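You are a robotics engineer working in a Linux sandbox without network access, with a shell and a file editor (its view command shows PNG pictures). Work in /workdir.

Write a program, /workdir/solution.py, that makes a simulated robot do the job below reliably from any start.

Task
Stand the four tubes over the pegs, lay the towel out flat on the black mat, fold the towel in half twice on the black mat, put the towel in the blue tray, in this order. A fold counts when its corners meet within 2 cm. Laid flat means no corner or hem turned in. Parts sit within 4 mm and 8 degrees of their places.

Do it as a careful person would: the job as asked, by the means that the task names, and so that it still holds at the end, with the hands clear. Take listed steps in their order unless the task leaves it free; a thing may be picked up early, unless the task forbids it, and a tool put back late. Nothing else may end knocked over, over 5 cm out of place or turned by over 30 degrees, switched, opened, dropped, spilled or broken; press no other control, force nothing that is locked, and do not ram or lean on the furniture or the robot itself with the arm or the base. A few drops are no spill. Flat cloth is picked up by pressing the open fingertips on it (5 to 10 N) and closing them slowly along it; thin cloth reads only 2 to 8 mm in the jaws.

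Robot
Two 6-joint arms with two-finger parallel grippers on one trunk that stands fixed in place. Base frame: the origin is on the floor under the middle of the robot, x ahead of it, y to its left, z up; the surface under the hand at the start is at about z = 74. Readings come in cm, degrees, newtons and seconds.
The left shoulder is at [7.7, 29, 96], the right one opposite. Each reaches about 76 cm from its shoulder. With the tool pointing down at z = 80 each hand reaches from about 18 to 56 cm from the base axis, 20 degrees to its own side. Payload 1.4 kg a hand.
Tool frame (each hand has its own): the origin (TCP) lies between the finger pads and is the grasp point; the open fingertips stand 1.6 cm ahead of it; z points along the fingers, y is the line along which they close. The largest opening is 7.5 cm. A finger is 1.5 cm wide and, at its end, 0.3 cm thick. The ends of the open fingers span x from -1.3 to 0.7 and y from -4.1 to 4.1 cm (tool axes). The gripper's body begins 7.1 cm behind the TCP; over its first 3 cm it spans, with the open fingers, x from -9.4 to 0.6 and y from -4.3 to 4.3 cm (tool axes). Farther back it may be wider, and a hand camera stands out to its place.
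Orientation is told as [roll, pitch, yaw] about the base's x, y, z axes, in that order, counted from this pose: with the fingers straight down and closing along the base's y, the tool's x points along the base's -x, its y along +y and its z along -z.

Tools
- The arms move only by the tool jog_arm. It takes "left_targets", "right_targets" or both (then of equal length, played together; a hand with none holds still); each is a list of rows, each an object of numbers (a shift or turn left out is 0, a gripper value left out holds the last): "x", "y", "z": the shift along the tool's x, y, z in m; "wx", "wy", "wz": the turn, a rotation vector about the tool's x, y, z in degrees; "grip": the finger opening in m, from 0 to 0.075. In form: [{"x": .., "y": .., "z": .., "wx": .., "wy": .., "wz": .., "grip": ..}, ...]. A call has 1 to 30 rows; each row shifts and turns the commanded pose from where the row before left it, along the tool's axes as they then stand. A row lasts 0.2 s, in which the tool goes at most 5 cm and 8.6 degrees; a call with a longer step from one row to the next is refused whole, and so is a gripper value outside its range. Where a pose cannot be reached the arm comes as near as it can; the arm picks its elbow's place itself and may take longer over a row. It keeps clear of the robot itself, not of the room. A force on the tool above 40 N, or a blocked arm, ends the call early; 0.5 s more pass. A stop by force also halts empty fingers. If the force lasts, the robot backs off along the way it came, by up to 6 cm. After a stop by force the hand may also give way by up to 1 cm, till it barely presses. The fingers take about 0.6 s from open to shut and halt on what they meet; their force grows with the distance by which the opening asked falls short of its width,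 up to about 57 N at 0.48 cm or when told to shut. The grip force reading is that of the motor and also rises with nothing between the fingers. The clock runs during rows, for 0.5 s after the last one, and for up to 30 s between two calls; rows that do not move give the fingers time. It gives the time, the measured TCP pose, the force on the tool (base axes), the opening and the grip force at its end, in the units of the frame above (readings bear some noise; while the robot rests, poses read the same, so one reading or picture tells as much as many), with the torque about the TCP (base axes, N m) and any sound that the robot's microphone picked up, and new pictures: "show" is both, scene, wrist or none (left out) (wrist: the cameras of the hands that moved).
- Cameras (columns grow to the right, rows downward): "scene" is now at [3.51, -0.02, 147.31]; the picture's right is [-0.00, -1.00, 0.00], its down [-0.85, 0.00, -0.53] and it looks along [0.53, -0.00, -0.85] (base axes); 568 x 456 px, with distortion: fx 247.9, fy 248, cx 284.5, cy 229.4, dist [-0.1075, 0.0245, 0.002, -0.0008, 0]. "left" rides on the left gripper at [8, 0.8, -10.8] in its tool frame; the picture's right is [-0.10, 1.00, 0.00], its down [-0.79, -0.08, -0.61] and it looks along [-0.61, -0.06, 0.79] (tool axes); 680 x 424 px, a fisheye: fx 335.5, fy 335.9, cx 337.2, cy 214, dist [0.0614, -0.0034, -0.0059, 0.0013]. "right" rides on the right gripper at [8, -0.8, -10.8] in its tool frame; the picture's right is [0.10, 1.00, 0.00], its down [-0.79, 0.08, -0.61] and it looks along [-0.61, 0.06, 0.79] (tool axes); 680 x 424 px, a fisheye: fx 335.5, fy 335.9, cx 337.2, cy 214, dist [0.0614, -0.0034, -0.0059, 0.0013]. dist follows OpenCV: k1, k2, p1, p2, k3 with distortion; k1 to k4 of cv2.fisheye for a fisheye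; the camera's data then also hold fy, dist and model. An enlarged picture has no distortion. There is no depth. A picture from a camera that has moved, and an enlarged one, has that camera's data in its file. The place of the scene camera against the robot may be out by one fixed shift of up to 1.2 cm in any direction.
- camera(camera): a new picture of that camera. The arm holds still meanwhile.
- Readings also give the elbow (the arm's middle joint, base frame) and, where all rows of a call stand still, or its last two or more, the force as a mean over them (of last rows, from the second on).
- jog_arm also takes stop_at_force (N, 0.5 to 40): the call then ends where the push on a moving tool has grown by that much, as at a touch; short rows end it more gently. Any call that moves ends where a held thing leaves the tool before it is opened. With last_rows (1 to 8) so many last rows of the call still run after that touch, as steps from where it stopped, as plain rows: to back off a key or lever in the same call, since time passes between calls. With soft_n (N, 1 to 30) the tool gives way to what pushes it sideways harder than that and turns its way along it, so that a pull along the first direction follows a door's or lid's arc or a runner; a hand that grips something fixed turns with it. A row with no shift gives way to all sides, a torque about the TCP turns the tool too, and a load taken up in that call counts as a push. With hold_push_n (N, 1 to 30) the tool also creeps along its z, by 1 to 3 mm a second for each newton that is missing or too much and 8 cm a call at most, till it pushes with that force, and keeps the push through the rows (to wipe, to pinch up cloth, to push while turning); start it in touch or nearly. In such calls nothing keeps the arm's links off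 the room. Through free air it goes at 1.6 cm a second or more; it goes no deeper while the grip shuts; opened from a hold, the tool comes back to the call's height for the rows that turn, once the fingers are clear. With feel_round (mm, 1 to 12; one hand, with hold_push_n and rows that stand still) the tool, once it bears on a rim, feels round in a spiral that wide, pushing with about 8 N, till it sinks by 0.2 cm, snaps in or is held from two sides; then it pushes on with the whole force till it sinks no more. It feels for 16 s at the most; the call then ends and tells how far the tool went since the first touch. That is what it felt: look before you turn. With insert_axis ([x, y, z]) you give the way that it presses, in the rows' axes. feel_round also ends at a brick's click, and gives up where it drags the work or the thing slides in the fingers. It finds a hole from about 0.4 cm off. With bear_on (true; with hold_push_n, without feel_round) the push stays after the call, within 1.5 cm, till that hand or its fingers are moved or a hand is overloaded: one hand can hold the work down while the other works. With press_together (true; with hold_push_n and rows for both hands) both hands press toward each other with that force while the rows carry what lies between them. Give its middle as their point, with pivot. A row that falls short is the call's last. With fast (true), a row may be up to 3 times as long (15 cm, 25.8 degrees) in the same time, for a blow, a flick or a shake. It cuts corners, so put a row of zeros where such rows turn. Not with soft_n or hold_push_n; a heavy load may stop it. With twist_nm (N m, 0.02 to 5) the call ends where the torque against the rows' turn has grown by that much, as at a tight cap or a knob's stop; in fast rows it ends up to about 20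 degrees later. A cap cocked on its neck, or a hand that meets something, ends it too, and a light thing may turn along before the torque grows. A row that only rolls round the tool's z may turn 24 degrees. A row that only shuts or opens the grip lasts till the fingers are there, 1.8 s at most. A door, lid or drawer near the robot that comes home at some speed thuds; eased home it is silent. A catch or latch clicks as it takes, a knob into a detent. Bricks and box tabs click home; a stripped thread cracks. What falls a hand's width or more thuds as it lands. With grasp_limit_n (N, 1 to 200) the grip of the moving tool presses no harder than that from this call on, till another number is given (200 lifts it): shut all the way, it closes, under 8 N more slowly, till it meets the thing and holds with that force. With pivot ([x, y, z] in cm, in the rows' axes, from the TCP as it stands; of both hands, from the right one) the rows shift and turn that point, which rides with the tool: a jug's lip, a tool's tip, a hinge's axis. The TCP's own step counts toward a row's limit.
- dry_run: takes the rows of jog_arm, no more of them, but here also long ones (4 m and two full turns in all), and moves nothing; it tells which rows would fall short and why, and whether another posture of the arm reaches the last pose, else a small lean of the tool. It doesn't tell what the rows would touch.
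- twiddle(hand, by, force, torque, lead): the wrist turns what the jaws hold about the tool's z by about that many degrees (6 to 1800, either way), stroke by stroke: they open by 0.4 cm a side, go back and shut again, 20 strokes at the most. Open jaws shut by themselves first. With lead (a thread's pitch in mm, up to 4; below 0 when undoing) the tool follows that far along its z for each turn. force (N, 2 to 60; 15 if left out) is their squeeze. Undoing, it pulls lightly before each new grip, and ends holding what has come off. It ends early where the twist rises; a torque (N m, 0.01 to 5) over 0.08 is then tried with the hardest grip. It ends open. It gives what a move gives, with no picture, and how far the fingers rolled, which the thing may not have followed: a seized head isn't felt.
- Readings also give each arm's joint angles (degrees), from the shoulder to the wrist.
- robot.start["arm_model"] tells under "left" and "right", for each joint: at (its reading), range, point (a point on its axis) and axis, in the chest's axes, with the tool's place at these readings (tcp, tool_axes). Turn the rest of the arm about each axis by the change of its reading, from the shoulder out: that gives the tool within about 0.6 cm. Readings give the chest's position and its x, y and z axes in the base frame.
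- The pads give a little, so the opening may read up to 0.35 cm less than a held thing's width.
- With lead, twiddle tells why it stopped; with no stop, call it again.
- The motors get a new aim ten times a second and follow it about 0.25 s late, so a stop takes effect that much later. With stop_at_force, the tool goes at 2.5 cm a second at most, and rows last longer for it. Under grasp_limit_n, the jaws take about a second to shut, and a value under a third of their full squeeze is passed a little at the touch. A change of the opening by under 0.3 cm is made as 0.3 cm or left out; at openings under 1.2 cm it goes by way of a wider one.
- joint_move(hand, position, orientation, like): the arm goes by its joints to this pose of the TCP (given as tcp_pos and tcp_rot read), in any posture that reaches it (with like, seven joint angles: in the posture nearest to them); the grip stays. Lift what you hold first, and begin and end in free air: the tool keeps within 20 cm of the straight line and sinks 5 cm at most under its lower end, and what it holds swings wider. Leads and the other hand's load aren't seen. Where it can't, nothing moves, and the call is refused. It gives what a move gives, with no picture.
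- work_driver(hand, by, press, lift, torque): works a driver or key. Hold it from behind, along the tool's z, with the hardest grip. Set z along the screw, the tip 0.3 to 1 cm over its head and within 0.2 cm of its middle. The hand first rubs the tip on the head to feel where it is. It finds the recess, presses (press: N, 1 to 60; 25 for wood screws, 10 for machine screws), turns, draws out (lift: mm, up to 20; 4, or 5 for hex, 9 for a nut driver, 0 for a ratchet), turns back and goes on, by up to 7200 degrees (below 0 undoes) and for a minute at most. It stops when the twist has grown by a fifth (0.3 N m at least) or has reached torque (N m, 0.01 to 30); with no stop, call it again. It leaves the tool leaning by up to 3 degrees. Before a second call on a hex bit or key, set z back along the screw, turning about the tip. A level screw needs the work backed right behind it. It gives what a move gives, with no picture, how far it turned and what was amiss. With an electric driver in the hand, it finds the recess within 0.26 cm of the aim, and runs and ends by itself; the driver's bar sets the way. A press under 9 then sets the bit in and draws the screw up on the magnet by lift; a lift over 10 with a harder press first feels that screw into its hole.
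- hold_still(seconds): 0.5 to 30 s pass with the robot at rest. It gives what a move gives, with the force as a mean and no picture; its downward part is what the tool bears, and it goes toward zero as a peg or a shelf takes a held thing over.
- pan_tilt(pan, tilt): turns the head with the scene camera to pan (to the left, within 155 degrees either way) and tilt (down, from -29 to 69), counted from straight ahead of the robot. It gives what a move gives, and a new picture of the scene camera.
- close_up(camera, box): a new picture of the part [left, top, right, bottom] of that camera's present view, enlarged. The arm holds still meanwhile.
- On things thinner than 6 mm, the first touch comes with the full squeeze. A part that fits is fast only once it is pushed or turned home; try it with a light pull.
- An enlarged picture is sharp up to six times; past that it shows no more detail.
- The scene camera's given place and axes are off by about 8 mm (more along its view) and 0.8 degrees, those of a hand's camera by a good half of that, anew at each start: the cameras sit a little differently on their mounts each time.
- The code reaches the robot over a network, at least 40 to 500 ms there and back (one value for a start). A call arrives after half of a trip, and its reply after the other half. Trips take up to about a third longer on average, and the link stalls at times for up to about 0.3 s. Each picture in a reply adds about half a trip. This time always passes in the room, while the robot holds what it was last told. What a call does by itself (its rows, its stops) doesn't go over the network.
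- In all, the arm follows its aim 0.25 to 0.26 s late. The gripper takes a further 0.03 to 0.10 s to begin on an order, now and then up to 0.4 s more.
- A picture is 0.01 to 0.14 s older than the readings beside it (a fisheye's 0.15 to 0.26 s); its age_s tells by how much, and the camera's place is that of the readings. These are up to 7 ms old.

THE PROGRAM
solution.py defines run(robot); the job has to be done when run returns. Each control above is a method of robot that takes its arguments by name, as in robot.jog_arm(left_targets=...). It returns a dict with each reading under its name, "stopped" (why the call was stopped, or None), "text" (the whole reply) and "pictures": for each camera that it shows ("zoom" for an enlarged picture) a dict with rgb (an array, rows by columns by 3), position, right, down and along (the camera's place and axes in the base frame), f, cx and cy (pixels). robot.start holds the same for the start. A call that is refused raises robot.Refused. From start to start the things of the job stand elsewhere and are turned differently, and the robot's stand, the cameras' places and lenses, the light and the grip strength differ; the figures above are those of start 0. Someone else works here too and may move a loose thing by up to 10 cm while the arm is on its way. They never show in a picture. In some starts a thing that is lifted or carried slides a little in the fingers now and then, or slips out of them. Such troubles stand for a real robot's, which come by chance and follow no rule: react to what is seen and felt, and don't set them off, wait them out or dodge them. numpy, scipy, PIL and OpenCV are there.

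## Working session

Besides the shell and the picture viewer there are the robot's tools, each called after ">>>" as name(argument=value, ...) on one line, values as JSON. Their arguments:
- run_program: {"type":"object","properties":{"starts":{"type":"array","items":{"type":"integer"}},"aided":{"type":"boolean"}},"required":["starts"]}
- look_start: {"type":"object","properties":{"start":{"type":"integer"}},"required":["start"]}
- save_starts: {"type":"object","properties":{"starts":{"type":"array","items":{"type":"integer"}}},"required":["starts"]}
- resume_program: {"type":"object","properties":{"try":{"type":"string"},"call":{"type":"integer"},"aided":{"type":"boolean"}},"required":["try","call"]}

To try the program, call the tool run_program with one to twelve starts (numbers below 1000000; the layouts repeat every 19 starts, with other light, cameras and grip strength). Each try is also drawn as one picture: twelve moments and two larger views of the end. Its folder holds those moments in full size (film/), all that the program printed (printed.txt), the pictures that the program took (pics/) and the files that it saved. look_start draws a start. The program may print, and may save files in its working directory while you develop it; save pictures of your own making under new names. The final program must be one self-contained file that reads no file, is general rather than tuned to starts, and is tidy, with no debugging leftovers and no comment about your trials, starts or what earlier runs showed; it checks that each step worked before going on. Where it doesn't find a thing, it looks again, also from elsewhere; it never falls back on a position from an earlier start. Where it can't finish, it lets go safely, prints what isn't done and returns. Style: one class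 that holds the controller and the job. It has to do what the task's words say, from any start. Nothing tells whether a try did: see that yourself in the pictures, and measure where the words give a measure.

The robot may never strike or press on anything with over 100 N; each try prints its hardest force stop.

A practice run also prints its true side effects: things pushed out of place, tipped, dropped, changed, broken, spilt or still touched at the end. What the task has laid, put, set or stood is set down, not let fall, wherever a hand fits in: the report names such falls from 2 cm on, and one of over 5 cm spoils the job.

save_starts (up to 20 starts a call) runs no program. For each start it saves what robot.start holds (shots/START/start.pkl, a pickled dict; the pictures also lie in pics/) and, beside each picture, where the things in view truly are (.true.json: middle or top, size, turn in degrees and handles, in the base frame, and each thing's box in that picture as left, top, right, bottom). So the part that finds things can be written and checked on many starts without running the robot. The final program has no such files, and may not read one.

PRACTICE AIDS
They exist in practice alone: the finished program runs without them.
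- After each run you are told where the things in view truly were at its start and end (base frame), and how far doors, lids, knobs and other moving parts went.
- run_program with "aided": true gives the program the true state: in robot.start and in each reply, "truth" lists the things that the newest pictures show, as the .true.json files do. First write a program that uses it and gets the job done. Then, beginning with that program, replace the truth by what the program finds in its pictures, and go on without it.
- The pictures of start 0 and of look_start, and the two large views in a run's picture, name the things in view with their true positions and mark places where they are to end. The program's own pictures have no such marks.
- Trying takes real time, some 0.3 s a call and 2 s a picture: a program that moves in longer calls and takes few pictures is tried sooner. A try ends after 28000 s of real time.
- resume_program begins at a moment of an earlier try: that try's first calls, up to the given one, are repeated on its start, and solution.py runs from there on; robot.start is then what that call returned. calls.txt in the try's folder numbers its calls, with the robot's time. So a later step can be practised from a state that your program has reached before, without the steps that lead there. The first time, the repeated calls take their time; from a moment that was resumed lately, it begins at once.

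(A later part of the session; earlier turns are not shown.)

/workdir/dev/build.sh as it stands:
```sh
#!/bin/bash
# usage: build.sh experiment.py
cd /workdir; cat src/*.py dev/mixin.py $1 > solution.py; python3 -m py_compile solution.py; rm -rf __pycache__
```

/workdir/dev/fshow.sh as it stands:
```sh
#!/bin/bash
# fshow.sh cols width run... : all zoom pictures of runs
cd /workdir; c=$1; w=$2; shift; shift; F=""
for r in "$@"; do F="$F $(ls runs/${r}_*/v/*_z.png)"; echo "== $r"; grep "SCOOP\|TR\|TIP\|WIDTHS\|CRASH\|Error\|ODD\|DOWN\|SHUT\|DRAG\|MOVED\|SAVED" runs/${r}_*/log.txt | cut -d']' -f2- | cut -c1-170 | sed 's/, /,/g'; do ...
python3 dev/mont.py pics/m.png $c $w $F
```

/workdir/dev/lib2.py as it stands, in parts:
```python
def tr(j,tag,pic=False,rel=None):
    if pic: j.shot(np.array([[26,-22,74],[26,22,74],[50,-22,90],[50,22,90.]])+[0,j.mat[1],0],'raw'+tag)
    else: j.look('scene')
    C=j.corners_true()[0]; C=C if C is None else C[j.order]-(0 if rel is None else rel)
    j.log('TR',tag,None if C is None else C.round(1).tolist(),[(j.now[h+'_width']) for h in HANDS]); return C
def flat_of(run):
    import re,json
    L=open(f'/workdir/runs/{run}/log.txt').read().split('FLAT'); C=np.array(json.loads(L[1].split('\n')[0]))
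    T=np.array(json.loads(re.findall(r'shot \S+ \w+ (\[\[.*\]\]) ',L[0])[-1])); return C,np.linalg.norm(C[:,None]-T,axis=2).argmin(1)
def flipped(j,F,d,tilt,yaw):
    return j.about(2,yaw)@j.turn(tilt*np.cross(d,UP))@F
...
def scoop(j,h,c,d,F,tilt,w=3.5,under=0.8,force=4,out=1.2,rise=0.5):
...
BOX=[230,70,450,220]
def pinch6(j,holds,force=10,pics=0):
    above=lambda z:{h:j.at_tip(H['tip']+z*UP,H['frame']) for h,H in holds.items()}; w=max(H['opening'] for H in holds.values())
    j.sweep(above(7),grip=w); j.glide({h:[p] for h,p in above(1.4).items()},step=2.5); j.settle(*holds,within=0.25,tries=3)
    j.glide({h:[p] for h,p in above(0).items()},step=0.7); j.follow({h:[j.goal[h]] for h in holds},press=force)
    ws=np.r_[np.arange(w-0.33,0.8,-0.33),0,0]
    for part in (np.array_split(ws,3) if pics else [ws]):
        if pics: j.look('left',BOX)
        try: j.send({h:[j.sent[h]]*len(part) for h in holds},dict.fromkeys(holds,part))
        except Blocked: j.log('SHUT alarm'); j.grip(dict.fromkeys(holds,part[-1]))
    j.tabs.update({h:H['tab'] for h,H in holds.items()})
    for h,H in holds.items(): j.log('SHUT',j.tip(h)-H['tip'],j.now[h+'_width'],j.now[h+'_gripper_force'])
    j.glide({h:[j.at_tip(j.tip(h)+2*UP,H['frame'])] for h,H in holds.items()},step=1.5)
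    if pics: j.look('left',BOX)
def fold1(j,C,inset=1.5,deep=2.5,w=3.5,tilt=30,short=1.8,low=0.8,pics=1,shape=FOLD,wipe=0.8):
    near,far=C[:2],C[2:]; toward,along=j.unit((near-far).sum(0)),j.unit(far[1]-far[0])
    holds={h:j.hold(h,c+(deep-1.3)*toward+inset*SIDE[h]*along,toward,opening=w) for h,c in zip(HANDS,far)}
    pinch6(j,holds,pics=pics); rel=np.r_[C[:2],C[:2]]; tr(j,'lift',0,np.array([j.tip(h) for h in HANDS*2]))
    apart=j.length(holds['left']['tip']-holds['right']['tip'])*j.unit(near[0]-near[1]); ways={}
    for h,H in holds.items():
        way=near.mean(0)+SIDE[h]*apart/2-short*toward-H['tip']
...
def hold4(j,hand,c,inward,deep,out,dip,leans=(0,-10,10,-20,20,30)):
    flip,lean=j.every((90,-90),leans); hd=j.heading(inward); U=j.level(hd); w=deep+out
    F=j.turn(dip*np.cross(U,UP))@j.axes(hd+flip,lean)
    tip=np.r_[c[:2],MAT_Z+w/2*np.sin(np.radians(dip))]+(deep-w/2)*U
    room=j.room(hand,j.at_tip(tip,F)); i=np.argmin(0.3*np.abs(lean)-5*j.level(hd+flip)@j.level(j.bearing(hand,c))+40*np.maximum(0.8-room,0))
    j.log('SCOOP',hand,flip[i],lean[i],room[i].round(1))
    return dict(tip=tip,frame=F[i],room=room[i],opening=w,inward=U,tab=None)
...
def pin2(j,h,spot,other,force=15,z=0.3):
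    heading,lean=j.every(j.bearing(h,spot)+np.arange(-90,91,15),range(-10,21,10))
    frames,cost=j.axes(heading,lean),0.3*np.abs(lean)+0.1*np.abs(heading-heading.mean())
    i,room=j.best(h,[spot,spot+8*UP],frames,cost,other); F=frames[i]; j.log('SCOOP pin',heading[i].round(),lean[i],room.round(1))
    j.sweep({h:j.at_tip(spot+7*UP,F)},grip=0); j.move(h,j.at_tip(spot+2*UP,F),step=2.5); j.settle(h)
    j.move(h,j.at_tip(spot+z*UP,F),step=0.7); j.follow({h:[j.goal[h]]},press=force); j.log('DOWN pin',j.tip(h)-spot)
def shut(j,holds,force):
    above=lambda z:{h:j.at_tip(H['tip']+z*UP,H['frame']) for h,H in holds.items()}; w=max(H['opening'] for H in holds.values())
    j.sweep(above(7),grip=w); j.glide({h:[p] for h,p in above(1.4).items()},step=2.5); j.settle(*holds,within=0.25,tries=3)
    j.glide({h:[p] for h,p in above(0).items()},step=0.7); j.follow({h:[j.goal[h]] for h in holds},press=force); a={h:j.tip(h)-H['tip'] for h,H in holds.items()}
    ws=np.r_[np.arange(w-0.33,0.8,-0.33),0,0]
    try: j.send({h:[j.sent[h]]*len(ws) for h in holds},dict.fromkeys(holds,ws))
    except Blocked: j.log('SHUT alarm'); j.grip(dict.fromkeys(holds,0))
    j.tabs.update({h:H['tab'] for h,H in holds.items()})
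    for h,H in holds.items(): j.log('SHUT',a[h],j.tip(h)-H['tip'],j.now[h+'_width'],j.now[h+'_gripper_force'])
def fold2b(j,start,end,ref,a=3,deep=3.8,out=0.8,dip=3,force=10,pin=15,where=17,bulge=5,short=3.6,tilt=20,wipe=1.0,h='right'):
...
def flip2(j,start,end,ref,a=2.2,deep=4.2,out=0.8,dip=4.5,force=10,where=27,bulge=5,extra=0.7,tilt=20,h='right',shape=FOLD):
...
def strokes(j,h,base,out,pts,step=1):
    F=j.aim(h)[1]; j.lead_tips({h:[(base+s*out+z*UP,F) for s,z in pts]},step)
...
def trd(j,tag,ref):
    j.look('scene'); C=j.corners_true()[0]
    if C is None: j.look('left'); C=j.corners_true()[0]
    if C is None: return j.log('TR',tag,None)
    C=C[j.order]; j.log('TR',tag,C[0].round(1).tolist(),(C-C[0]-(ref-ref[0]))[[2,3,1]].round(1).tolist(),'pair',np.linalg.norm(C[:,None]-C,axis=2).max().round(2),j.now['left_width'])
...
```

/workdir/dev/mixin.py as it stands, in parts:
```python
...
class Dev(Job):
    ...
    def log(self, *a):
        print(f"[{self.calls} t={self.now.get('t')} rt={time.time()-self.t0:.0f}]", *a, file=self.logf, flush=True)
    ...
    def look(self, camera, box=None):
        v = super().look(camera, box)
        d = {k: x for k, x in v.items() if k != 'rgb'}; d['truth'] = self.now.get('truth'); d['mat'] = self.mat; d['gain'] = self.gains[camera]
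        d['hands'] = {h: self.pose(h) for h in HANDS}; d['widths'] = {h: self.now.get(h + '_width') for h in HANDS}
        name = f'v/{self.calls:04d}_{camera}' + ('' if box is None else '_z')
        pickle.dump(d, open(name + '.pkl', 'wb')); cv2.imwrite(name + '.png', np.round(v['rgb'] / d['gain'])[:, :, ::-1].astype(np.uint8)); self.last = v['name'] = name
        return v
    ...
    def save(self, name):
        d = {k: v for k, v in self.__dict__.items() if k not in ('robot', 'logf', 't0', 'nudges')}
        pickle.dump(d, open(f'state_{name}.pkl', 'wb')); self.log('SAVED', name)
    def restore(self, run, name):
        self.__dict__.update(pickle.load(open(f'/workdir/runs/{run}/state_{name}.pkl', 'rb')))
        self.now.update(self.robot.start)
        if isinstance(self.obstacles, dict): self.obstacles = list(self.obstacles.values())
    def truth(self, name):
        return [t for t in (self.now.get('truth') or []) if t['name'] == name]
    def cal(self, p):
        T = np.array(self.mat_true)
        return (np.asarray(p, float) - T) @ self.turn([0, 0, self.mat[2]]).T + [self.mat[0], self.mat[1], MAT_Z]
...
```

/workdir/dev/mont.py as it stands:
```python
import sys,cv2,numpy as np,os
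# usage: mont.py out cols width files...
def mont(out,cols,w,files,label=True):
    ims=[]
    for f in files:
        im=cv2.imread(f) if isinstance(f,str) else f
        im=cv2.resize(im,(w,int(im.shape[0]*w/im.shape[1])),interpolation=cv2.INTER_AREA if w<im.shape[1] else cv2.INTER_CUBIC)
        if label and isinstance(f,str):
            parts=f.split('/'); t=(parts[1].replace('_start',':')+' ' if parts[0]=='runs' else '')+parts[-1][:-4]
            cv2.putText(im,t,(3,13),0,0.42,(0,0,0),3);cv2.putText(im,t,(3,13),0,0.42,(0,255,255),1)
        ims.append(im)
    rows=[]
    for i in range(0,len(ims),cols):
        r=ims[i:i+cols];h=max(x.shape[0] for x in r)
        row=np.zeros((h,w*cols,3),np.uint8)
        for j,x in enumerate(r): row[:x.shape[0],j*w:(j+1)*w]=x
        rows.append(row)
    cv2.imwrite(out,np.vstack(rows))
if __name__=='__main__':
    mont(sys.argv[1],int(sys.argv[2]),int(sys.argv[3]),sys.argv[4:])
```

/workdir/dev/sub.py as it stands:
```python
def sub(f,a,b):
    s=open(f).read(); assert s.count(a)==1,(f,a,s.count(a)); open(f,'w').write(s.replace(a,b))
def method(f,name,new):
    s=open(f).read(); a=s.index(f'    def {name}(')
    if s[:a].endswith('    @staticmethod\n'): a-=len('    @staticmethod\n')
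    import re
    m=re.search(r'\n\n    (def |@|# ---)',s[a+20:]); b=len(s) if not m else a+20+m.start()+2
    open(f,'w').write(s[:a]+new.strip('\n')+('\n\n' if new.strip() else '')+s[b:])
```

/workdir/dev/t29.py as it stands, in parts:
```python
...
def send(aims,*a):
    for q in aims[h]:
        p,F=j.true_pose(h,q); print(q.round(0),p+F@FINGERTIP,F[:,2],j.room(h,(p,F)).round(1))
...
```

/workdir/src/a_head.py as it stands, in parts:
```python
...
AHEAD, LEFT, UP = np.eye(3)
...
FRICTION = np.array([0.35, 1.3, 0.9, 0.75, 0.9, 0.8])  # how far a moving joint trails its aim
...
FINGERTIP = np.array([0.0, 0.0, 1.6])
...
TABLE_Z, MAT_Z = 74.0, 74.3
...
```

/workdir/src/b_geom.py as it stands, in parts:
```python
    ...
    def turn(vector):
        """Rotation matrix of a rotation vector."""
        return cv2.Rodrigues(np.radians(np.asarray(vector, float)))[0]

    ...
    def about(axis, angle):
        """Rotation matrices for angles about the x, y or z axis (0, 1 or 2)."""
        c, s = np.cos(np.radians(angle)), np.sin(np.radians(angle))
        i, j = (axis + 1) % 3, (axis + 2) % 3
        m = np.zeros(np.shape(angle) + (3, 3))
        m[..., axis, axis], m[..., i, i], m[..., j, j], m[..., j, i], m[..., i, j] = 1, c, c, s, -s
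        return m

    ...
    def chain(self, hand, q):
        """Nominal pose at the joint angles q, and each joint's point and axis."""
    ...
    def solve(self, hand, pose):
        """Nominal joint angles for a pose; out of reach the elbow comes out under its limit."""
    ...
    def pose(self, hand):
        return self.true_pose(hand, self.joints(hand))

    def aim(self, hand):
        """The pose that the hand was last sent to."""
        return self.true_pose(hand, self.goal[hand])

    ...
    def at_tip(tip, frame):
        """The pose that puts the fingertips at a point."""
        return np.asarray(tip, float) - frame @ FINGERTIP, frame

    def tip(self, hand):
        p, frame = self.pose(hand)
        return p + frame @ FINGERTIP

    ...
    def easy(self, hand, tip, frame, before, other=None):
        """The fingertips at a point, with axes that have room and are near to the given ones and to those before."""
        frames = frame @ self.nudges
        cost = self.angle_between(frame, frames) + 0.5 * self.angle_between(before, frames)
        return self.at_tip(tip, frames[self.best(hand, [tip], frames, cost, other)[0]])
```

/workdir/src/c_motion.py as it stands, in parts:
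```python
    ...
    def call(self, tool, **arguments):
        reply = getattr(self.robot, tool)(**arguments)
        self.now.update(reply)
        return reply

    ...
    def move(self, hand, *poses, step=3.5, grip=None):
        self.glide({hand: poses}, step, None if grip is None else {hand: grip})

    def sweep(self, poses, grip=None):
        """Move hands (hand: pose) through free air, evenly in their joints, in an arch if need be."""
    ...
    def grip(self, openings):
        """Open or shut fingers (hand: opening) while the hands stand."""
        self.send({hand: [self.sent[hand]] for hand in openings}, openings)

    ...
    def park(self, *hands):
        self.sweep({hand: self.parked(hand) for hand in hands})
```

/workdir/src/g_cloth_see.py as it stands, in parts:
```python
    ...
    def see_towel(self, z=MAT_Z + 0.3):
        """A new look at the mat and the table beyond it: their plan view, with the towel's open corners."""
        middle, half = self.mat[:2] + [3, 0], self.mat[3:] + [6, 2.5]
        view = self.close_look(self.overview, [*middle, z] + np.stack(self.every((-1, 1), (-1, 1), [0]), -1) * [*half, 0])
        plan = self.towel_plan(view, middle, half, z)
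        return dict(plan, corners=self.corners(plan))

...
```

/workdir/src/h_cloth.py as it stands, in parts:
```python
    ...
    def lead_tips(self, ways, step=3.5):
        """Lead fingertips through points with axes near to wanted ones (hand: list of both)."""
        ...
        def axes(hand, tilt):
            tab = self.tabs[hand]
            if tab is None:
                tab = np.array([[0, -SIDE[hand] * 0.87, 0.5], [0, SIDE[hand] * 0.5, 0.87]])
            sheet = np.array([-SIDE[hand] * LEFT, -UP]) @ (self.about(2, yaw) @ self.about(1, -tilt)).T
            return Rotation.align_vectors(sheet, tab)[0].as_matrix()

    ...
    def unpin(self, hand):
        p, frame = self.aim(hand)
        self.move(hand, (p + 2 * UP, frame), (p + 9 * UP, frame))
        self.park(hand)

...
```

View /workdir/pics/m.png

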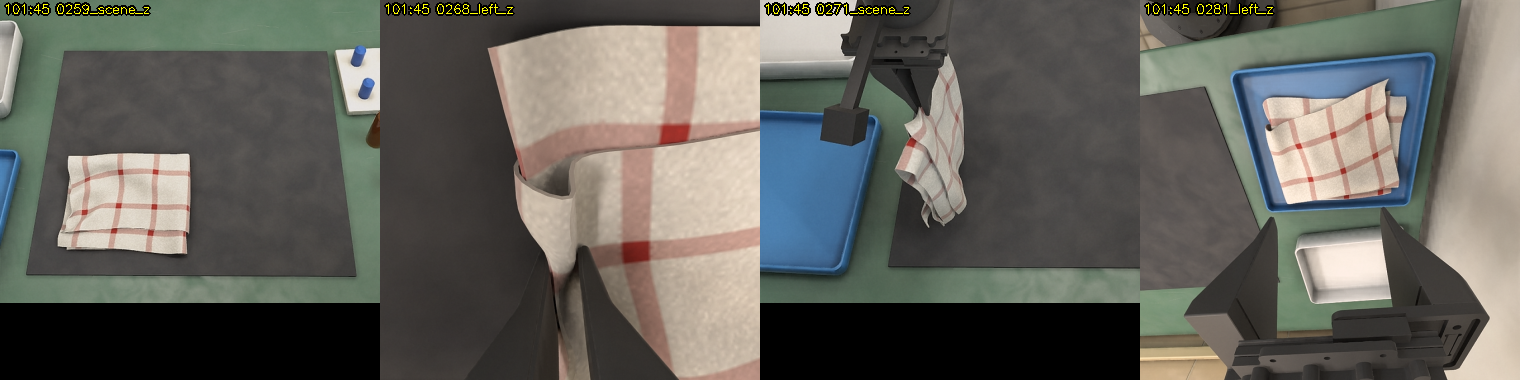

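```bash
cd /workdir; cat >> dev/lib2.py <<'E'
def draw_tray(j,A,deep=2.6,out=0.9,dip=7,force=6,pin=0,high=6,pics=1,tilt=0):
    T=j.truth('blue tray')[0]; tray=j.cal(T['centre']); tray[2]=74.4; yaw=T['yaw']+90; h='left'
    plan=j.see_towel(); P=plan['grid'][plan['cloth']]; lo,hi=np.percentile(P,(1,99),axis=0); mid=(lo+hi)/2; mid[2]=MAT_Z
    inward=-LEFT; Q=P[abs((P-mid)@AHEAD)<1]; c=Q[np.argmin(Q@inward)]
    H=hold4(j,h,c,inward,deep,out,dip,leans=(0,-10,10,-20,20,30))
    if pin: pin2(j,'right',mid-5.5*LEFT-2.5*AHEAD,j.at_tip(H['tip'],H['frame']),pin,0.6)
    if tilt: F=j.turn(-dip*np.cross(inward,UP))@H['frame']; scoop(j,h,c,inward,F,tilt,under=2.2,force=2,rise=0); G=flipped(j,F,inward,tilt,0)
    else: shut(j,{h:H},force); G=F=H['frame']
    trd(j,'shut',A); j.look(h,BOX); p=np.r_[j.tip(h)[:2],MAT_Z]; j.move(h,j.at_tip(p+1.8*UP,G),step=1)
    if pin: j.unpin('right')
    R=j.about(2,yaw); d=R@LEFT; E=tray+7.2*d; E0=tray-11*d
    j.lead_tips({h:[(p+3*LEFT+high*0.7*UP,G),(E0-4*d+high*UP,R@G)]},2); trd(j,'rim',A)
    j.lead_tips({h:[(E0+8*d+high*UP,R@G),(E-2*d+high*0.8*UP,R@F),(E+1.3*UP,R@F)]},2); j.log('TIP',j.tip(h)-E,j.pose(h)[1][:,2]); trd(j,'down',A)
    q,F=j.aim(h); j.grip({h:2.5}); j.tabs.pop(h); j.move(h,(q+3*UP,F),step=1); j.move(h,(q+8*UP,F))
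    j.sweep({h:j.easy(h,tray+18*UP,j.axes(0,0),j.axes(0,0))},grip=7.5); j.call('hold_still',seconds=0.5); j.look(h,[120,0,560,330]); trd(j,'end',A); j.park(h)
E
cat dev/lib2.py > dev/e42.py; cat >> dev/e42.py <<'E'
def main(j):
    run='065_start45'; j.restore(run,'fold1'); C,j.order=flat_of(run); A=tr(j,'start'); B=A.copy(); B[:,2]=MAT_Z; h='left'
    base,along,ahead=flip2(j,B[0],B[1],A,a=1.3,h=h,extra=1.7,shape=((0.1, 0.15, -0.3), (0.3, 0.34, 0), (0.5, 0.38, 0.35), (0.7, 0.25, 0.85), (0.87, 0.09, 1), (1, 0, 1))); end=B[1]
    j.grip({h:1.5}); strokes(j,h,base,along,((0.2,1.9),(1.5,1.7),(2.5,1.3),(3.8,1.1),(4,4))); strokes(j,h,base,along,((2,10),),3); j.park(h)
    tr(j,'turned',0,end); j.see_towel(tag='fold2'); j.save('fold2'); A=tr(j,'start')
    draw_tray(j,A)
E
dev/build.sh dev/e42.py
```

```text
(no output)
```

>>> resume_program(try="065_start45", call=227, aided=true)

```text
start 45: the program ran to its end; ended at 479 s after 54 calls; force stops 0; side effects: none; picture: runs/102_start45/film.png
truly, at the start (base frame, cm): peg drainer middle [55.0, -24.6, 76.5], turned -86.0 degrees; rinsed tube middle [61.5, -34.4, 77.3], turned -159.0 degrees; rinsed tube middle [44.9, -22.8, 77.3], turned 165.0 degrees; rinsed tube middle [37.8, -25.8, 77.3], turned -52.0 degrees; rinsed tube middle [35.7, -33.3, 77.3], turned -124.0 degrees; towel middle [55.4, 40.7, 75.9], its own corners [[50.9, 46.1, 77.2], [50.3, 31.8, 74.5], [63.6, 32.1, 74.5], [62.6, 49.1, 74.8]], 30% lying open; black mat top [43.0, 3.5, 74.3], turned -90.0 degrees; tray top [33.5, 39.2, 74.4], turned -93.0 degrees; blue tray middle [33.5, 39.2, 75.1], turned -93.0 degrees; low tub middle [55.8, 40.6, 76.0], turned -88.0 degrees
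truly, at the end (base frame, cm): peg drainer middle [55.0, -24.6, 76.5], turned -86.0 degrees; rinsed tube middle [61.5, -34.4, 77.3], turned -159.0 degrees; rinsed tube middle [44.9, -22.8, 77.3], turned 165.0 degrees; rinsed tube middle [37.8, -25.8, 77.3], turned -52.0 degrees; rinsed tube middle [35.7, -33.3, 77.3], turned -124.0 degrees; towel middle [34.0, 41.0, 74.9], its own corners [[26.9, 32.6, 75.0], [27.1, 36.8, 75.6], [26.9, 35.8, 76.4], [26.0, 34.6, 75.7]], 29% lying open; black mat top [43.0, 3.5, 74.3], turned -90.0 degrees; tray top [33.5, 39.2, 74.4], turned -93.0 degrees; blue tray middle [33.5, 39.2, 75.1], turned -93.0 degrees; low tub middle [55.8, 40.6, 76.0], turned -88.0 degrees
```

```bash
cd /workdir; dev/fshow.sh 5 320 102; grep SAVED runs/102*/log.txt
```

```text
== 102
 TR start [[28.5,18.6,74.9],[29.4,-15.1,74.9],[28.2,19.0,75.9],[28.8,-13.9,76.1]] [1.5,1.52]
 SCOOP left 90 0 2.1
 SCOOP pin 41.0 0 4.3
 DOWN pin [-0.2  -0.17 -0.31]
 ODD jog_arm {'stopped': 'stopped in row 4 (left hand): the held thing left the tool; the commanded pose is now the measured one','stopped in row 4 (left hand)': 'the he
 SHUT alarm
 SHUT [-0.24  0.27 -0.32] [-0.38  0.07 -0.17] 0.62 42.9
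 TIP [ 0.96 -1.6   0.02]
 TR lift [[-0.4,-0.1,0.8],[-0.5,-31.2,-1.1],[-1.6,0.2,0.2],[-1.2,-30.0,-0.0]] [0.62,0.0]
 TIP [0.72 3.38 1.35]
 TR end [[0.6,3.3,2.0],[0.1,0.1,0.8],[-0.7,3.4,1.5],[-0.8,1.1,1.6]] [0.32,0.0]
 TR turned [[-0.3,2.0,1.4],[-0.1,-0.1,0.5],[-0.7,1.2,1.9],[-1.4,1.0,1.1]] [1.52,0.0]
 SAVED fold2
 TR start [[29.1,-13.1,75.7],[29.2,-15.2,74.8],[28.7,-13.9,76.2],[28.0,-14.1,75.4]] [1.52,0.0]
 SCOOP left 90 0 5.7
 SHUT [-0.03  0.23 -0.28] [-0.32  0.4  -0.06] 0.38 60.3
 TR shut [28.7,-11.3,75.5] [[0.3,-0.2,0.3],[0.5,-1.4,0.4],[0.4,-1.7,0.2]] pair 3.91 0.38
 TR rim [27.4,13.0,75.3] [[0.4,-0.1,0.5],[0.6,-1.4,0.6],[0.6,-1.9,0.4]] pair 4.11 0.28
 TIP [0.58 0.23 1.35] [ 0.08  0.3  -0.95]
 TR down [26.5,36.3,75.6] [[0.2,-0.3,0.3],[-0.0,-1.3,0.4],[-0.4,-2.2,0.2]] pair 4.36 0.28
 TR end [26.5,36.2,75.6] [[0.2,-0.2,0.3],[-0.0,-1.2,0.4],[-0.4,-2.1,0.3]] pair 4.25 7.5
[258 t=446.2 rt=106] SAVED fold2
```

View /workdir/pics/m.png

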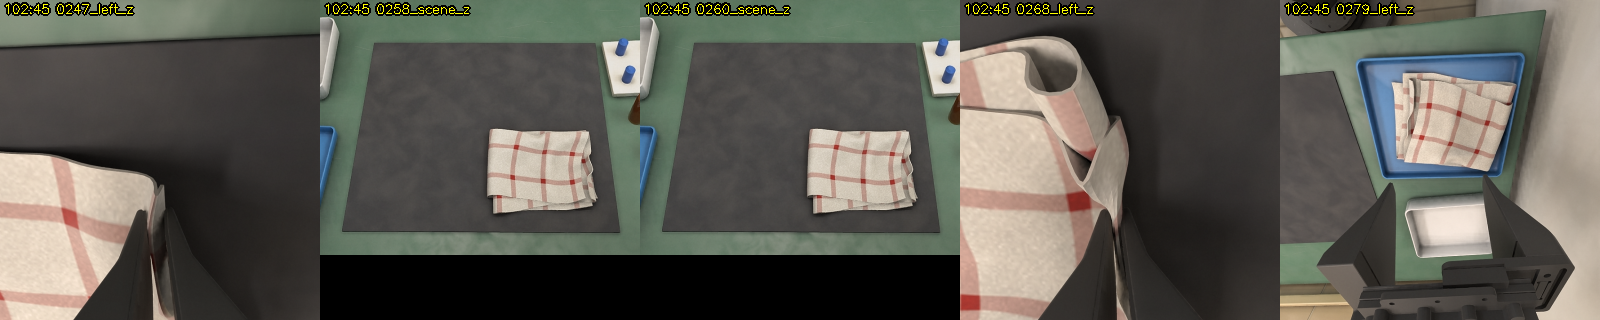

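```bash
cd /workdir; cat dev/lib2.py > dev/e43.py; cat >> dev/e43.py <<'E'
def main(j):
    j.restore('102_start45','fold2'); C,j.order=flat_of('065_start45'); j.order=j.order[[1,0,3,2]]; A=tr(j,'start'); k=j.run_no-103
    draw_tray(j,A,**[dict(pin=10),dict(pin=10,tilt=50),dict(pin=10,dip=1,deep=3.2)][k])
E
dev/build.sh dev/e43.py
```

```text
(no output)
```

>>> resume_program(try="102_start45", call=258, aided=true)

```text
start 45: the program ran to its end; ended at 497 s after 32 calls; force stops 0; side effects: none; picture: runs/103_start45/film.png
truly, at the start (base frame, cm): peg drainer middle [55.0, -24.6, 76.5], turned -86.0 degrees; rinsed tube middle [61.5, -34.4, 77.3], turned -159.0 degrees; rinsed tube middle [44.9, -22.8, 77.3], turned 165.0 degrees; rinsed tube middle [37.8, -25.8, 77.3], turned -52.0 degrees; rinsed tube middle [35.7, -33.3, 77.3], turned -124.0 degrees; towel middle [55.4, 40.7, 75.9], its own corners [[50.9, 46.1, 77.2], [50.3, 31.8, 74.5], [63.6, 32.1, 74.5], [62.6, 49.1, 74.8]], 30% lying open; black mat top [43.0, 3.5, 74.3], turned -90.0 degrees; tray top [33.5, 39.2, 74.4], turned -93.0 degrees; blue tray middle [33.5, 39.2, 75.1], turned -93.0 degrees; low tub middle [55.8, 40.6, 76.0], turned -88.0 degrees
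truly, at the end (base frame, cm): peg drainer middle [55.0, -24.6, 76.5], turned -86.0 degrees; rinsed tube middle [61.5, -34.4, 77.3], turned -159.0 degrees; rinsed tube middle [44.9, -22.8, 77.3], turned 165.0 degrees; rinsed tube middle [37.8, -25.8, 77.3], turned -52.0 degrees; rinsed tube middle [35.7, -33.3, 77.3], turned -124.0 degrees; towel middle [33.8, 39.9, 74.9], its own corners [[27.5, 31.2, 75.0], [27.2, 35.1, 75.7], [27.2, 32.8, 76.4], [26.4, 33.1, 75.6]], 28% lying open; black mat top [43.0, 3.5, 74.3], turned -90.0 degrees; tray top [33.5, 39.2, 74.4], turned -93.0 degrees; blue tray middle [33.5, 39.2, 75.1], turned -93.0 degrees; low tub middle [55.8, 40.6, 76.0], turned -88.0 degrees
```

>>> resume_program(try="102_start45", call=258, aided=true)

```text
start 45: the program ran to its end; ended at 471 s after 19 calls; force stops 1, the hardest at 40 N; side effects: gc cloth is still touched; picture: runs/104_start45/film.png
truly, at the start (base frame, cm): peg drainer middle [55.0, -24.6, 76.5], turned -86.0 degrees; rinsed tube middle [61.5, -34.4, 77.3], turned -159.0 degrees; rinsed tube middle [44.9, -22.8, 77.3], turned 165.0 degrees; rinsed tube middle [37.8, -25.8, 77.3], turned -52.0 degrees; rinsed tube middle [35.7, -33.3, 77.3], turned -124.0 degrees; towel middle [55.4, 40.7, 75.9], its own corners [[50.9, 46.1, 77.2], [50.3, 31.8, 74.5], [63.6, 32.1, 74.5], [62.6, 49.1, 74.8]], 30% lying open; black mat top [43.0, 3.5, 74.3], turned -90.0 degrees; tray top [33.5, 39.2, 74.4], turned -93.0 degrees; blue tray middle [33.5, 39.2, 75.1], turned -93.0 degrees; low tub middle [55.8, 40.6, 76.0], turned -88.0 degrees
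truly, at the end (base frame, cm): peg drainer middle [55.0, -24.6, 76.5], turned -86.0 degrees; rinsed tube middle [61.5, -34.4, 77.3], turned -159.0 degrees; rinsed tube middle [44.9, -22.8, 77.3], turned 165.0 degrees; rinsed tube middle [37.8, -25.8, 77.3], turned -52.0 degrees; rinsed tube middle [35.7, -33.3, 77.3], turned -124.0 degrees; towel middle [35.2, -5.9, 74.9], its own corners [[30.1, -14.6, 74.8], [29.9, -12.6, 75.6], [29.5, -13.3, 76.3], [28.8, -13.5, 75.4]], 27% lying open; black mat top [43.0, 3.5, 74.3], turned -90.0 degrees; tray top [33.5, 39.2, 74.4], turned -93.0 degrees; blue tray middle [33.5, 39.2, 75.1], turned -93.0 degrees; low tub middle [55.8, 40.6, 76.0], turned -88.0 degrees
CRASH Blocked('stopped in row 6 (left hand): the force on the tool passed its limit at
```

>>> resume_program(try="102_start45", call=258, aided=true)

```text
start 45: the program ran to its end; ended at 499 s after 33 calls; force stops 0; side effects: none; picture: runs/105_start45/film.png
truly, at the start (base frame, cm): peg drainer middle [55.0, -24.6, 76.5], turned -86.0 degrees; rinsed tube middle [61.5, -34.4, 77.3], turned -159.0 degrees; rinsed tube middle [44.9, -22.8, 77.3], turned 165.0 degrees; rinsed tube middle [37.8, -25.8, 77.3], turned -52.0 degrees; rinsed tube middle [35.7, -33.3, 77.3], turned -124.0 degrees; towel middle [55.4, 40.7, 75.9], its own corners [[50.9, 46.1, 77.2], [50.3, 31.8, 74.5], [63.6, 32.1, 74.5], [62.6, 49.1, 74.8]], 30% lying open; black mat top [43.0, 3.5, 74.3], turned -90.0 degrees; tray top [33.5, 39.2, 74.4], turned -93.0 degrees; blue tray middle [33.5, 39.2, 75.1], turned -93.0 degrees; low tub middle [55.8, 40.6, 76.0], turned -88.0 degrees
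truly, at the end (base frame, cm): peg drainer middle [55.0, -24.6, 76.5], turned -86.0 degrees; rinsed tube middle [61.5, -34.4, 77.3], turned -159.0 degrees; rinsed tube middle [44.9, -22.8, 77.3], turned 165.0 degrees; rinsed tube middle [37.8, -25.8, 77.3], turned -52.0 degrees; rinsed tube middle [35.7, -33.3, 77.3], turned -124.0 degrees; towel middle [34.1, 40.2, 74.9], its own corners [[28.5, 30.8, 75.0], [27.9, 35.2, 75.6], [27.8, 33.0, 76.4], [27.2, 32.4, 75.6]], 29% lying open; black mat top [43.0, 3.5, 74.3], turned -90.0 degrees; tray top [33.5, 39.2, 74.4], turned -93.0 degrees; blue tray middle [33.5, 39.2, 75.1], turned -93.0 degrees; low tub middle [55.8, 40.6, 76.0], turned -88.0 degrees
```

```bash
cd /workdir; dev/fshow.sh 6 270 103 104 105
```

```text
== 103
 TR start [[29.2,-15.2,74.8],[29.1,-13.1,75.7],[28.0,-14.1,75.4],[28.7,-13.9,76.2]] [1.52,0.0]
 SCOOP left 90 0 5.7
 SCOOP pin -40.0 -10 2.3
 DOWN pin [ 0.18 -0.38  0.59]
 SHUT [-0.32  0.11 -0.2 ] [-0.58  0.18 -0.06] 0.48 36.9
 TR shut [29.4,-15.1,74.8] [[0.0,0.2,0.1],[0.1,-0.3,0.1],[-0.5,1.7,-0.1]] pair 3.95 0.48
 TR rim [27.7,9.6,74.8] [[0.0,0.6,0.1],[0.1,0.2,0.1],[-0.4,2.0,-0.3]] pair 4.19 0.22
 TIP [0.52 0.22 1.28] [ 0.08  0.3  -0.95]
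 TR down [26.8,31.8,75.0] [[0.2,0.9,-0.0],[0.3,0.4,0.0],[0.1,2.0,-0.3]] pair 4.14 0.22
 TR end [26.9,30.6,75.0] [[0.2,0.8,-0.0],[0.3,0.3,0.0],[-0.1,1.8,-0.2]] pair 3.97 7.5
== 104
 TR start [[29.2,-15.2,74.8],[29.1,-13.1,75.7],[28.0,-14.1,75.4],[28.7,-13.9,76.2]] [1.52,0.0]
 SCOOP left 90 0 5.7
 SCOOP pin -40.0 -10 2.3
 DOWN pin [ 0.21 -0.37  0.61]
 ODD jog_arm {'stopped': 'stopped in row 6 (left hand): the force on the tool passed its limit at 40 N (the readings are from after the stop); the commanded pose is now t
 CRASH Traceback (most recent call last):
== 105
 TR start [[29.2,-15.2,74.8],[29.1,-13.1,75.7],[28.0,-14.1,75.4],[28.7,-13.9,76.2]] [1.52,0.0]
 SCOOP left 90 0 5.6
 SCOOP pin -55.0 -10 1.2
 DOWN pin [-0.33 -0.55  0.57]
 SHUT [ 0.02  0.08 -0.04] [-0.12  0.09 -0.05] 0.82 6.6
 TR shut [29.2,-15.2,74.8] [[-0.1,0.0,-0.1],[-0.2,-0.7,-0.1],[-0.6,1.6,0.0]] pair 3.89 0.82
 TR rim [27.0,9.0,74.8] [[-0.1,0.5,0.0],[-0.3,0.7,0.1],[-0.5,2.3,-0.4]] pair 4.48 0.32
 TIP [0.08 0.05 1.4 ] [ 0.03  0.39 -0.92]
 TR down [27.9,30.2,75.0] [[0.0,0.5,-0.0],[-0.1,0.8,0.0],[-0.4,2.3,-0.3]] pair 4.48 0.3
 TR end [27.9,30.2,75.0] [[0.0,0.5,-0.0],[-0.1,0.9,0.0],[-0.4,2.3,-0.3]] pair 4.48 7.48
```

View /workdir/pics/m.png

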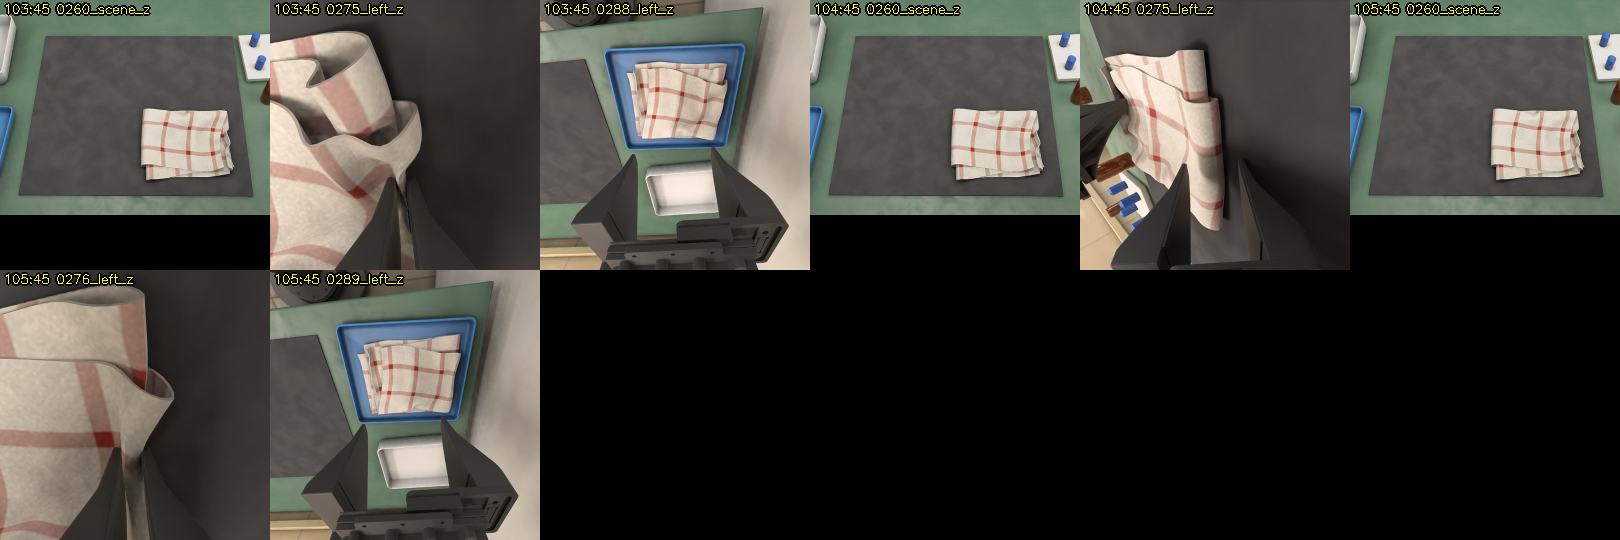

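```bash
cd /workdir; python3 - <<'E'
import sys; sys.path.insert(0,'dev')
from sub import *
sub('dev/lib2.py','def shut(j,holds,force):','def shut(j,holds,force,share=0):')
sub('dev/lib2.py','''    try: j.send({h:[j.sent[h]]*len(ws) for h in holds},dict.fromkeys(holds,ws))
    except Blocked: j.log('SHUT alarm'); j.grip(dict.fromkeys(holds,0))
    j.tabs.update({h:H['tab'] for h,H in holds.items()})
    for h,H in holds.items(): j.log('SHUT',a[h]''','''    aims={}
    for h,H in holds.items():
        (p,F),pts,spins=j.chain(h,j.goal[h]); J=np.cross(spins,p+F@FINGERTIP-pts)[3:5,:2]; dq=np.zeros(6); dq[3:5]=np.degrees(np.linalg.solve(J.T,H['inward'][:2]))
        lead=np.where(np.abs(dq)>0.5,np.sign(dq)*FRICTION-j.lead[h],0)*(share>0)
        aims[h]=[j.sent[h]+lead+dq*share*(w-max(x,0.3))/2 for x in ws]; j.lead[h]=j.lead[h]+lead; j.goal[h]=j.goal[h]+dq*share*(w-.3)/2
    try: j.send(aims,dict.fromkeys(holds,ws))
    except Blocked: j.log('SHUT alarm'); j.grip(dict.fromkeys(holds,0))
    j.tabs.update({h:H['tab'] for h,H in holds.items()})
    for h,H in holds.items(): j.log('SHUT',(w-.3)/2,a[h]''')
sub('dev/lib2.py','pics=1,tilt=0):','pics=1,tilt=0,share=0):')
sub('dev/lib2.py','else: shut(j,{h:H},force);','else: shut(j,{h:H},force,share);')
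E
cat dev/lib2.py > dev/e43.py; cat >> dev/e43.py <<'E'
def main(j):
    j.restore('102_start45','fold2'); C,j.order=flat_of('065_start45'); j.order=j.order[[1,0,3,2]]; A=tr(j,'start'); k=j.run_no-106
    draw_tray(j,A,**[dict(share=1.0),dict(share=1.3,dip=4,deep=3.0,force=8)][k])
E
dev/build.sh dev/e43.py
```

```text
(no output)
```

>>> resume_program(try="102_start45", call=258, aided=true)

```text
start 45: the program ran to its end; ended at 478 s after 23 calls; force stops 0; side effects: none; picture: runs/106_start45/film.png
truly, at the start (base frame, cm): peg drainer middle [55.0, -24.6, 76.5], turned -86.0 degrees; rinsed tube middle [61.5, -34.4, 77.3], turned -159.0 degrees; rinsed tube middle [44.9, -22.8, 77.3], turned 165.0 degrees; rinsed tube middle [37.8, -25.8, 77.3], turned -52.0 degrees; rinsed tube middle [35.7, -33.3, 77.3], turned -124.0 degrees; towel middle [55.4, 40.7, 75.9], its own corners [[50.9, 46.1, 77.2], [50.3, 31.8, 74.5], [63.6, 32.1, 74.5], [62.6, 49.1, 74.8]], 30% lying open; black mat top [43.0, 3.5, 74.3], turned -90.0 degrees; tray top [33.5, 39.2, 74.4], turned -93.0 degrees; blue tray middle [33.5, 39.2, 75.1], turned -93.0 degrees; low tub middle [55.8, 40.6, 76.0], turned -88.0 degrees
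truly, at the end (base frame, cm): peg drainer middle [55.0, -24.6, 76.5], turned -86.0 degrees; rinsed tube middle [61.5, -34.4, 77.3], turned -159.0 degrees; rinsed tube middle [44.9, -22.8, 77.3], turned 165.0 degrees; rinsed tube middle [37.8, -25.8, 77.3], turned -52.0 degrees; rinsed tube middle [35.7, -33.3, 77.3], turned -124.0 degrees; towel middle [34.0, 40.9, 74.9], its own corners [[27.0, 32.7, 75.0], [27.1, 36.3, 75.7], [27.0, 35.3, 76.5], [26.1, 34.4, 75.7]], 29% lying open; black mat top [43.0, 3.5, 74.3], turned -90.0 degrees; tray top [33.5, 39.2, 74.4], turned -93.0 degrees; blue tray middle [33.5, 39.2, 75.1], turned -93.0 degrees; low tub middle [55.8, 40.6, 76.0], turned -88.0 degrees
```

>>> resume_program(try="102_start45", call=258, aided=true)

```text
start 45: the program ran to its end; ended at 478 s after 23 calls; force stops 0; side effects: none; picture: runs/107_start45/film.png
truly, at the start (base frame, cm): peg drainer middle [55.0, -24.6, 76.5], turned -86.0 degrees; rinsed tube middle [61.5, -34.4, 77.3], turned -159.0 degrees; rinsed tube middle [44.9, -22.8, 77.3], turned 165.0 degrees; rinsed tube middle [37.8, -25.8, 77.3], turned -52.0 degrees; rinsed tube middle [35.7, -33.3, 77.3], turned -124.0 degrees; towel middle [55.4, 40.7, 75.9], its own corners [[50.9, 46.1, 77.2], [50.3, 31.8, 74.5], [63.6, 32.1, 74.5], [62.6, 49.1, 74.8]], 30% lying open; black mat top [43.0, 3.5, 74.3], turned -90.0 degrees; tray top [33.5, 39.2, 74.4], turned -93.0 degrees; blue tray middle [33.5, 39.2, 75.1], turned -93.0 degrees; low tub middle [55.8, 40.6, 76.0], turned -88.0 degrees
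truly, at the end (base frame, cm): peg drainer middle [55.0, -24.6, 76.5], turned -86.0 degrees; rinsed tube middle [61.5, -34.4, 77.3], turned -159.0 degrees; rinsed tube middle [44.9, -22.8, 77.3], turned 165.0 degrees; rinsed tube middle [37.8, -25.8, 77.3], turned -52.0 degrees; rinsed tube middle [35.7, -33.3, 77.3], turned -124.0 degrees; towel middle [34.0, 40.4, 74.9], its own corners [[27.2, 32.4, 74.9], [27.1, 35.7, 75.6], [27.1, 34.6, 76.5], [26.3, 33.7, 75.7]], 29% lying open; black mat top [43.0, 3.5, 74.3], turned -90.0 degrees; tray top [33.5, 39.2, 74.4], turned -93.0 degrees; blue tray middle [33.5, 39.2, 75.1], turned -93.0 degrees; low tub middle [55.8, 40.6, 76.0], turned -88.0 degrees
```

```bash
cd /workdir; dev/fshow.sh 6 270 106 107
```

```text
== 106
 TR start [[29.2,-15.2,74.8],[29.1,-13.1,75.7],[28.0,-14.1,75.4],[28.7,-13.9,76.2]] [1.52,0.0]
 SCOOP left 90 0 5.7
 SHUT 1.6 [-0.01  0.31 -0.28] [-0.45 -0.09 -0.21] 0.86 44.4
 TR shut [29.3,-15.1,74.8] [[0.1,0.1,0.1],[0.0,1.1,0.1],[-0.3,1.2,-0.1]] pair 3.43 0.86
 TR rim [27.9,9.3,74.8] [[0.1,0.4,0.2],[0.0,1.6,0.1],[-0.4,1.6,-0.3]] pair 3.8 0.36
 TIP [0.52 0.28 1.33] [ 0.08  0.3  -0.95]
 TR down [26.4,32.1,75.0] [[0.4,0.5,0.1],[0.6,1.3,0.1],[0.3,1.4,-0.2]] pair 3.57 0.36
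 TR end [26.4,32.1,75.0] [[0.4,0.6,0.1],[0.6,1.3,0.1],[0.3,1.5,-0.2]] pair 3.67 7.46
== 107
 TR start [[29.2,-15.2,74.8],[29.1,-13.1,75.7],[28.0,-14.1,75.4],[28.7,-13.9,76.2]] [1.52,0.0]
 SCOOP left 90 0 5.7
 SHUT 1.8 [ 0.09  0.2  -0.28] [-0.82 -0.58 -0.16] 0.84 45.9
 TR shut [29.2,-15.2,74.8] [[0.2,0.2,0.3],[0.0,0.7,0.1],[-0.4,0.9,0.0]] pair 3.19 0.84
 TR rim [27.6,9.5,74.8] [[0.1,0.1,0.1],[0.0,1.2,0.1],[-0.4,1.2,-0.4]] pair 3.39 0.8
 TIP [0.4  0.29 1.17] [ 0.07  0.34 -0.94]
 TR down [26.6,31.8,74.9] [[0.4,0.2,0.2],[0.5,0.9,0.2],[0.1,1.2,-0.2]] pair 3.37 0.8
 TR end [26.6,31.8,74.9] [[0.4,0.2,0.2],[0.5,0.9,0.2],[0.1,1.2,-0.2]] pair 3.37 7.48
```

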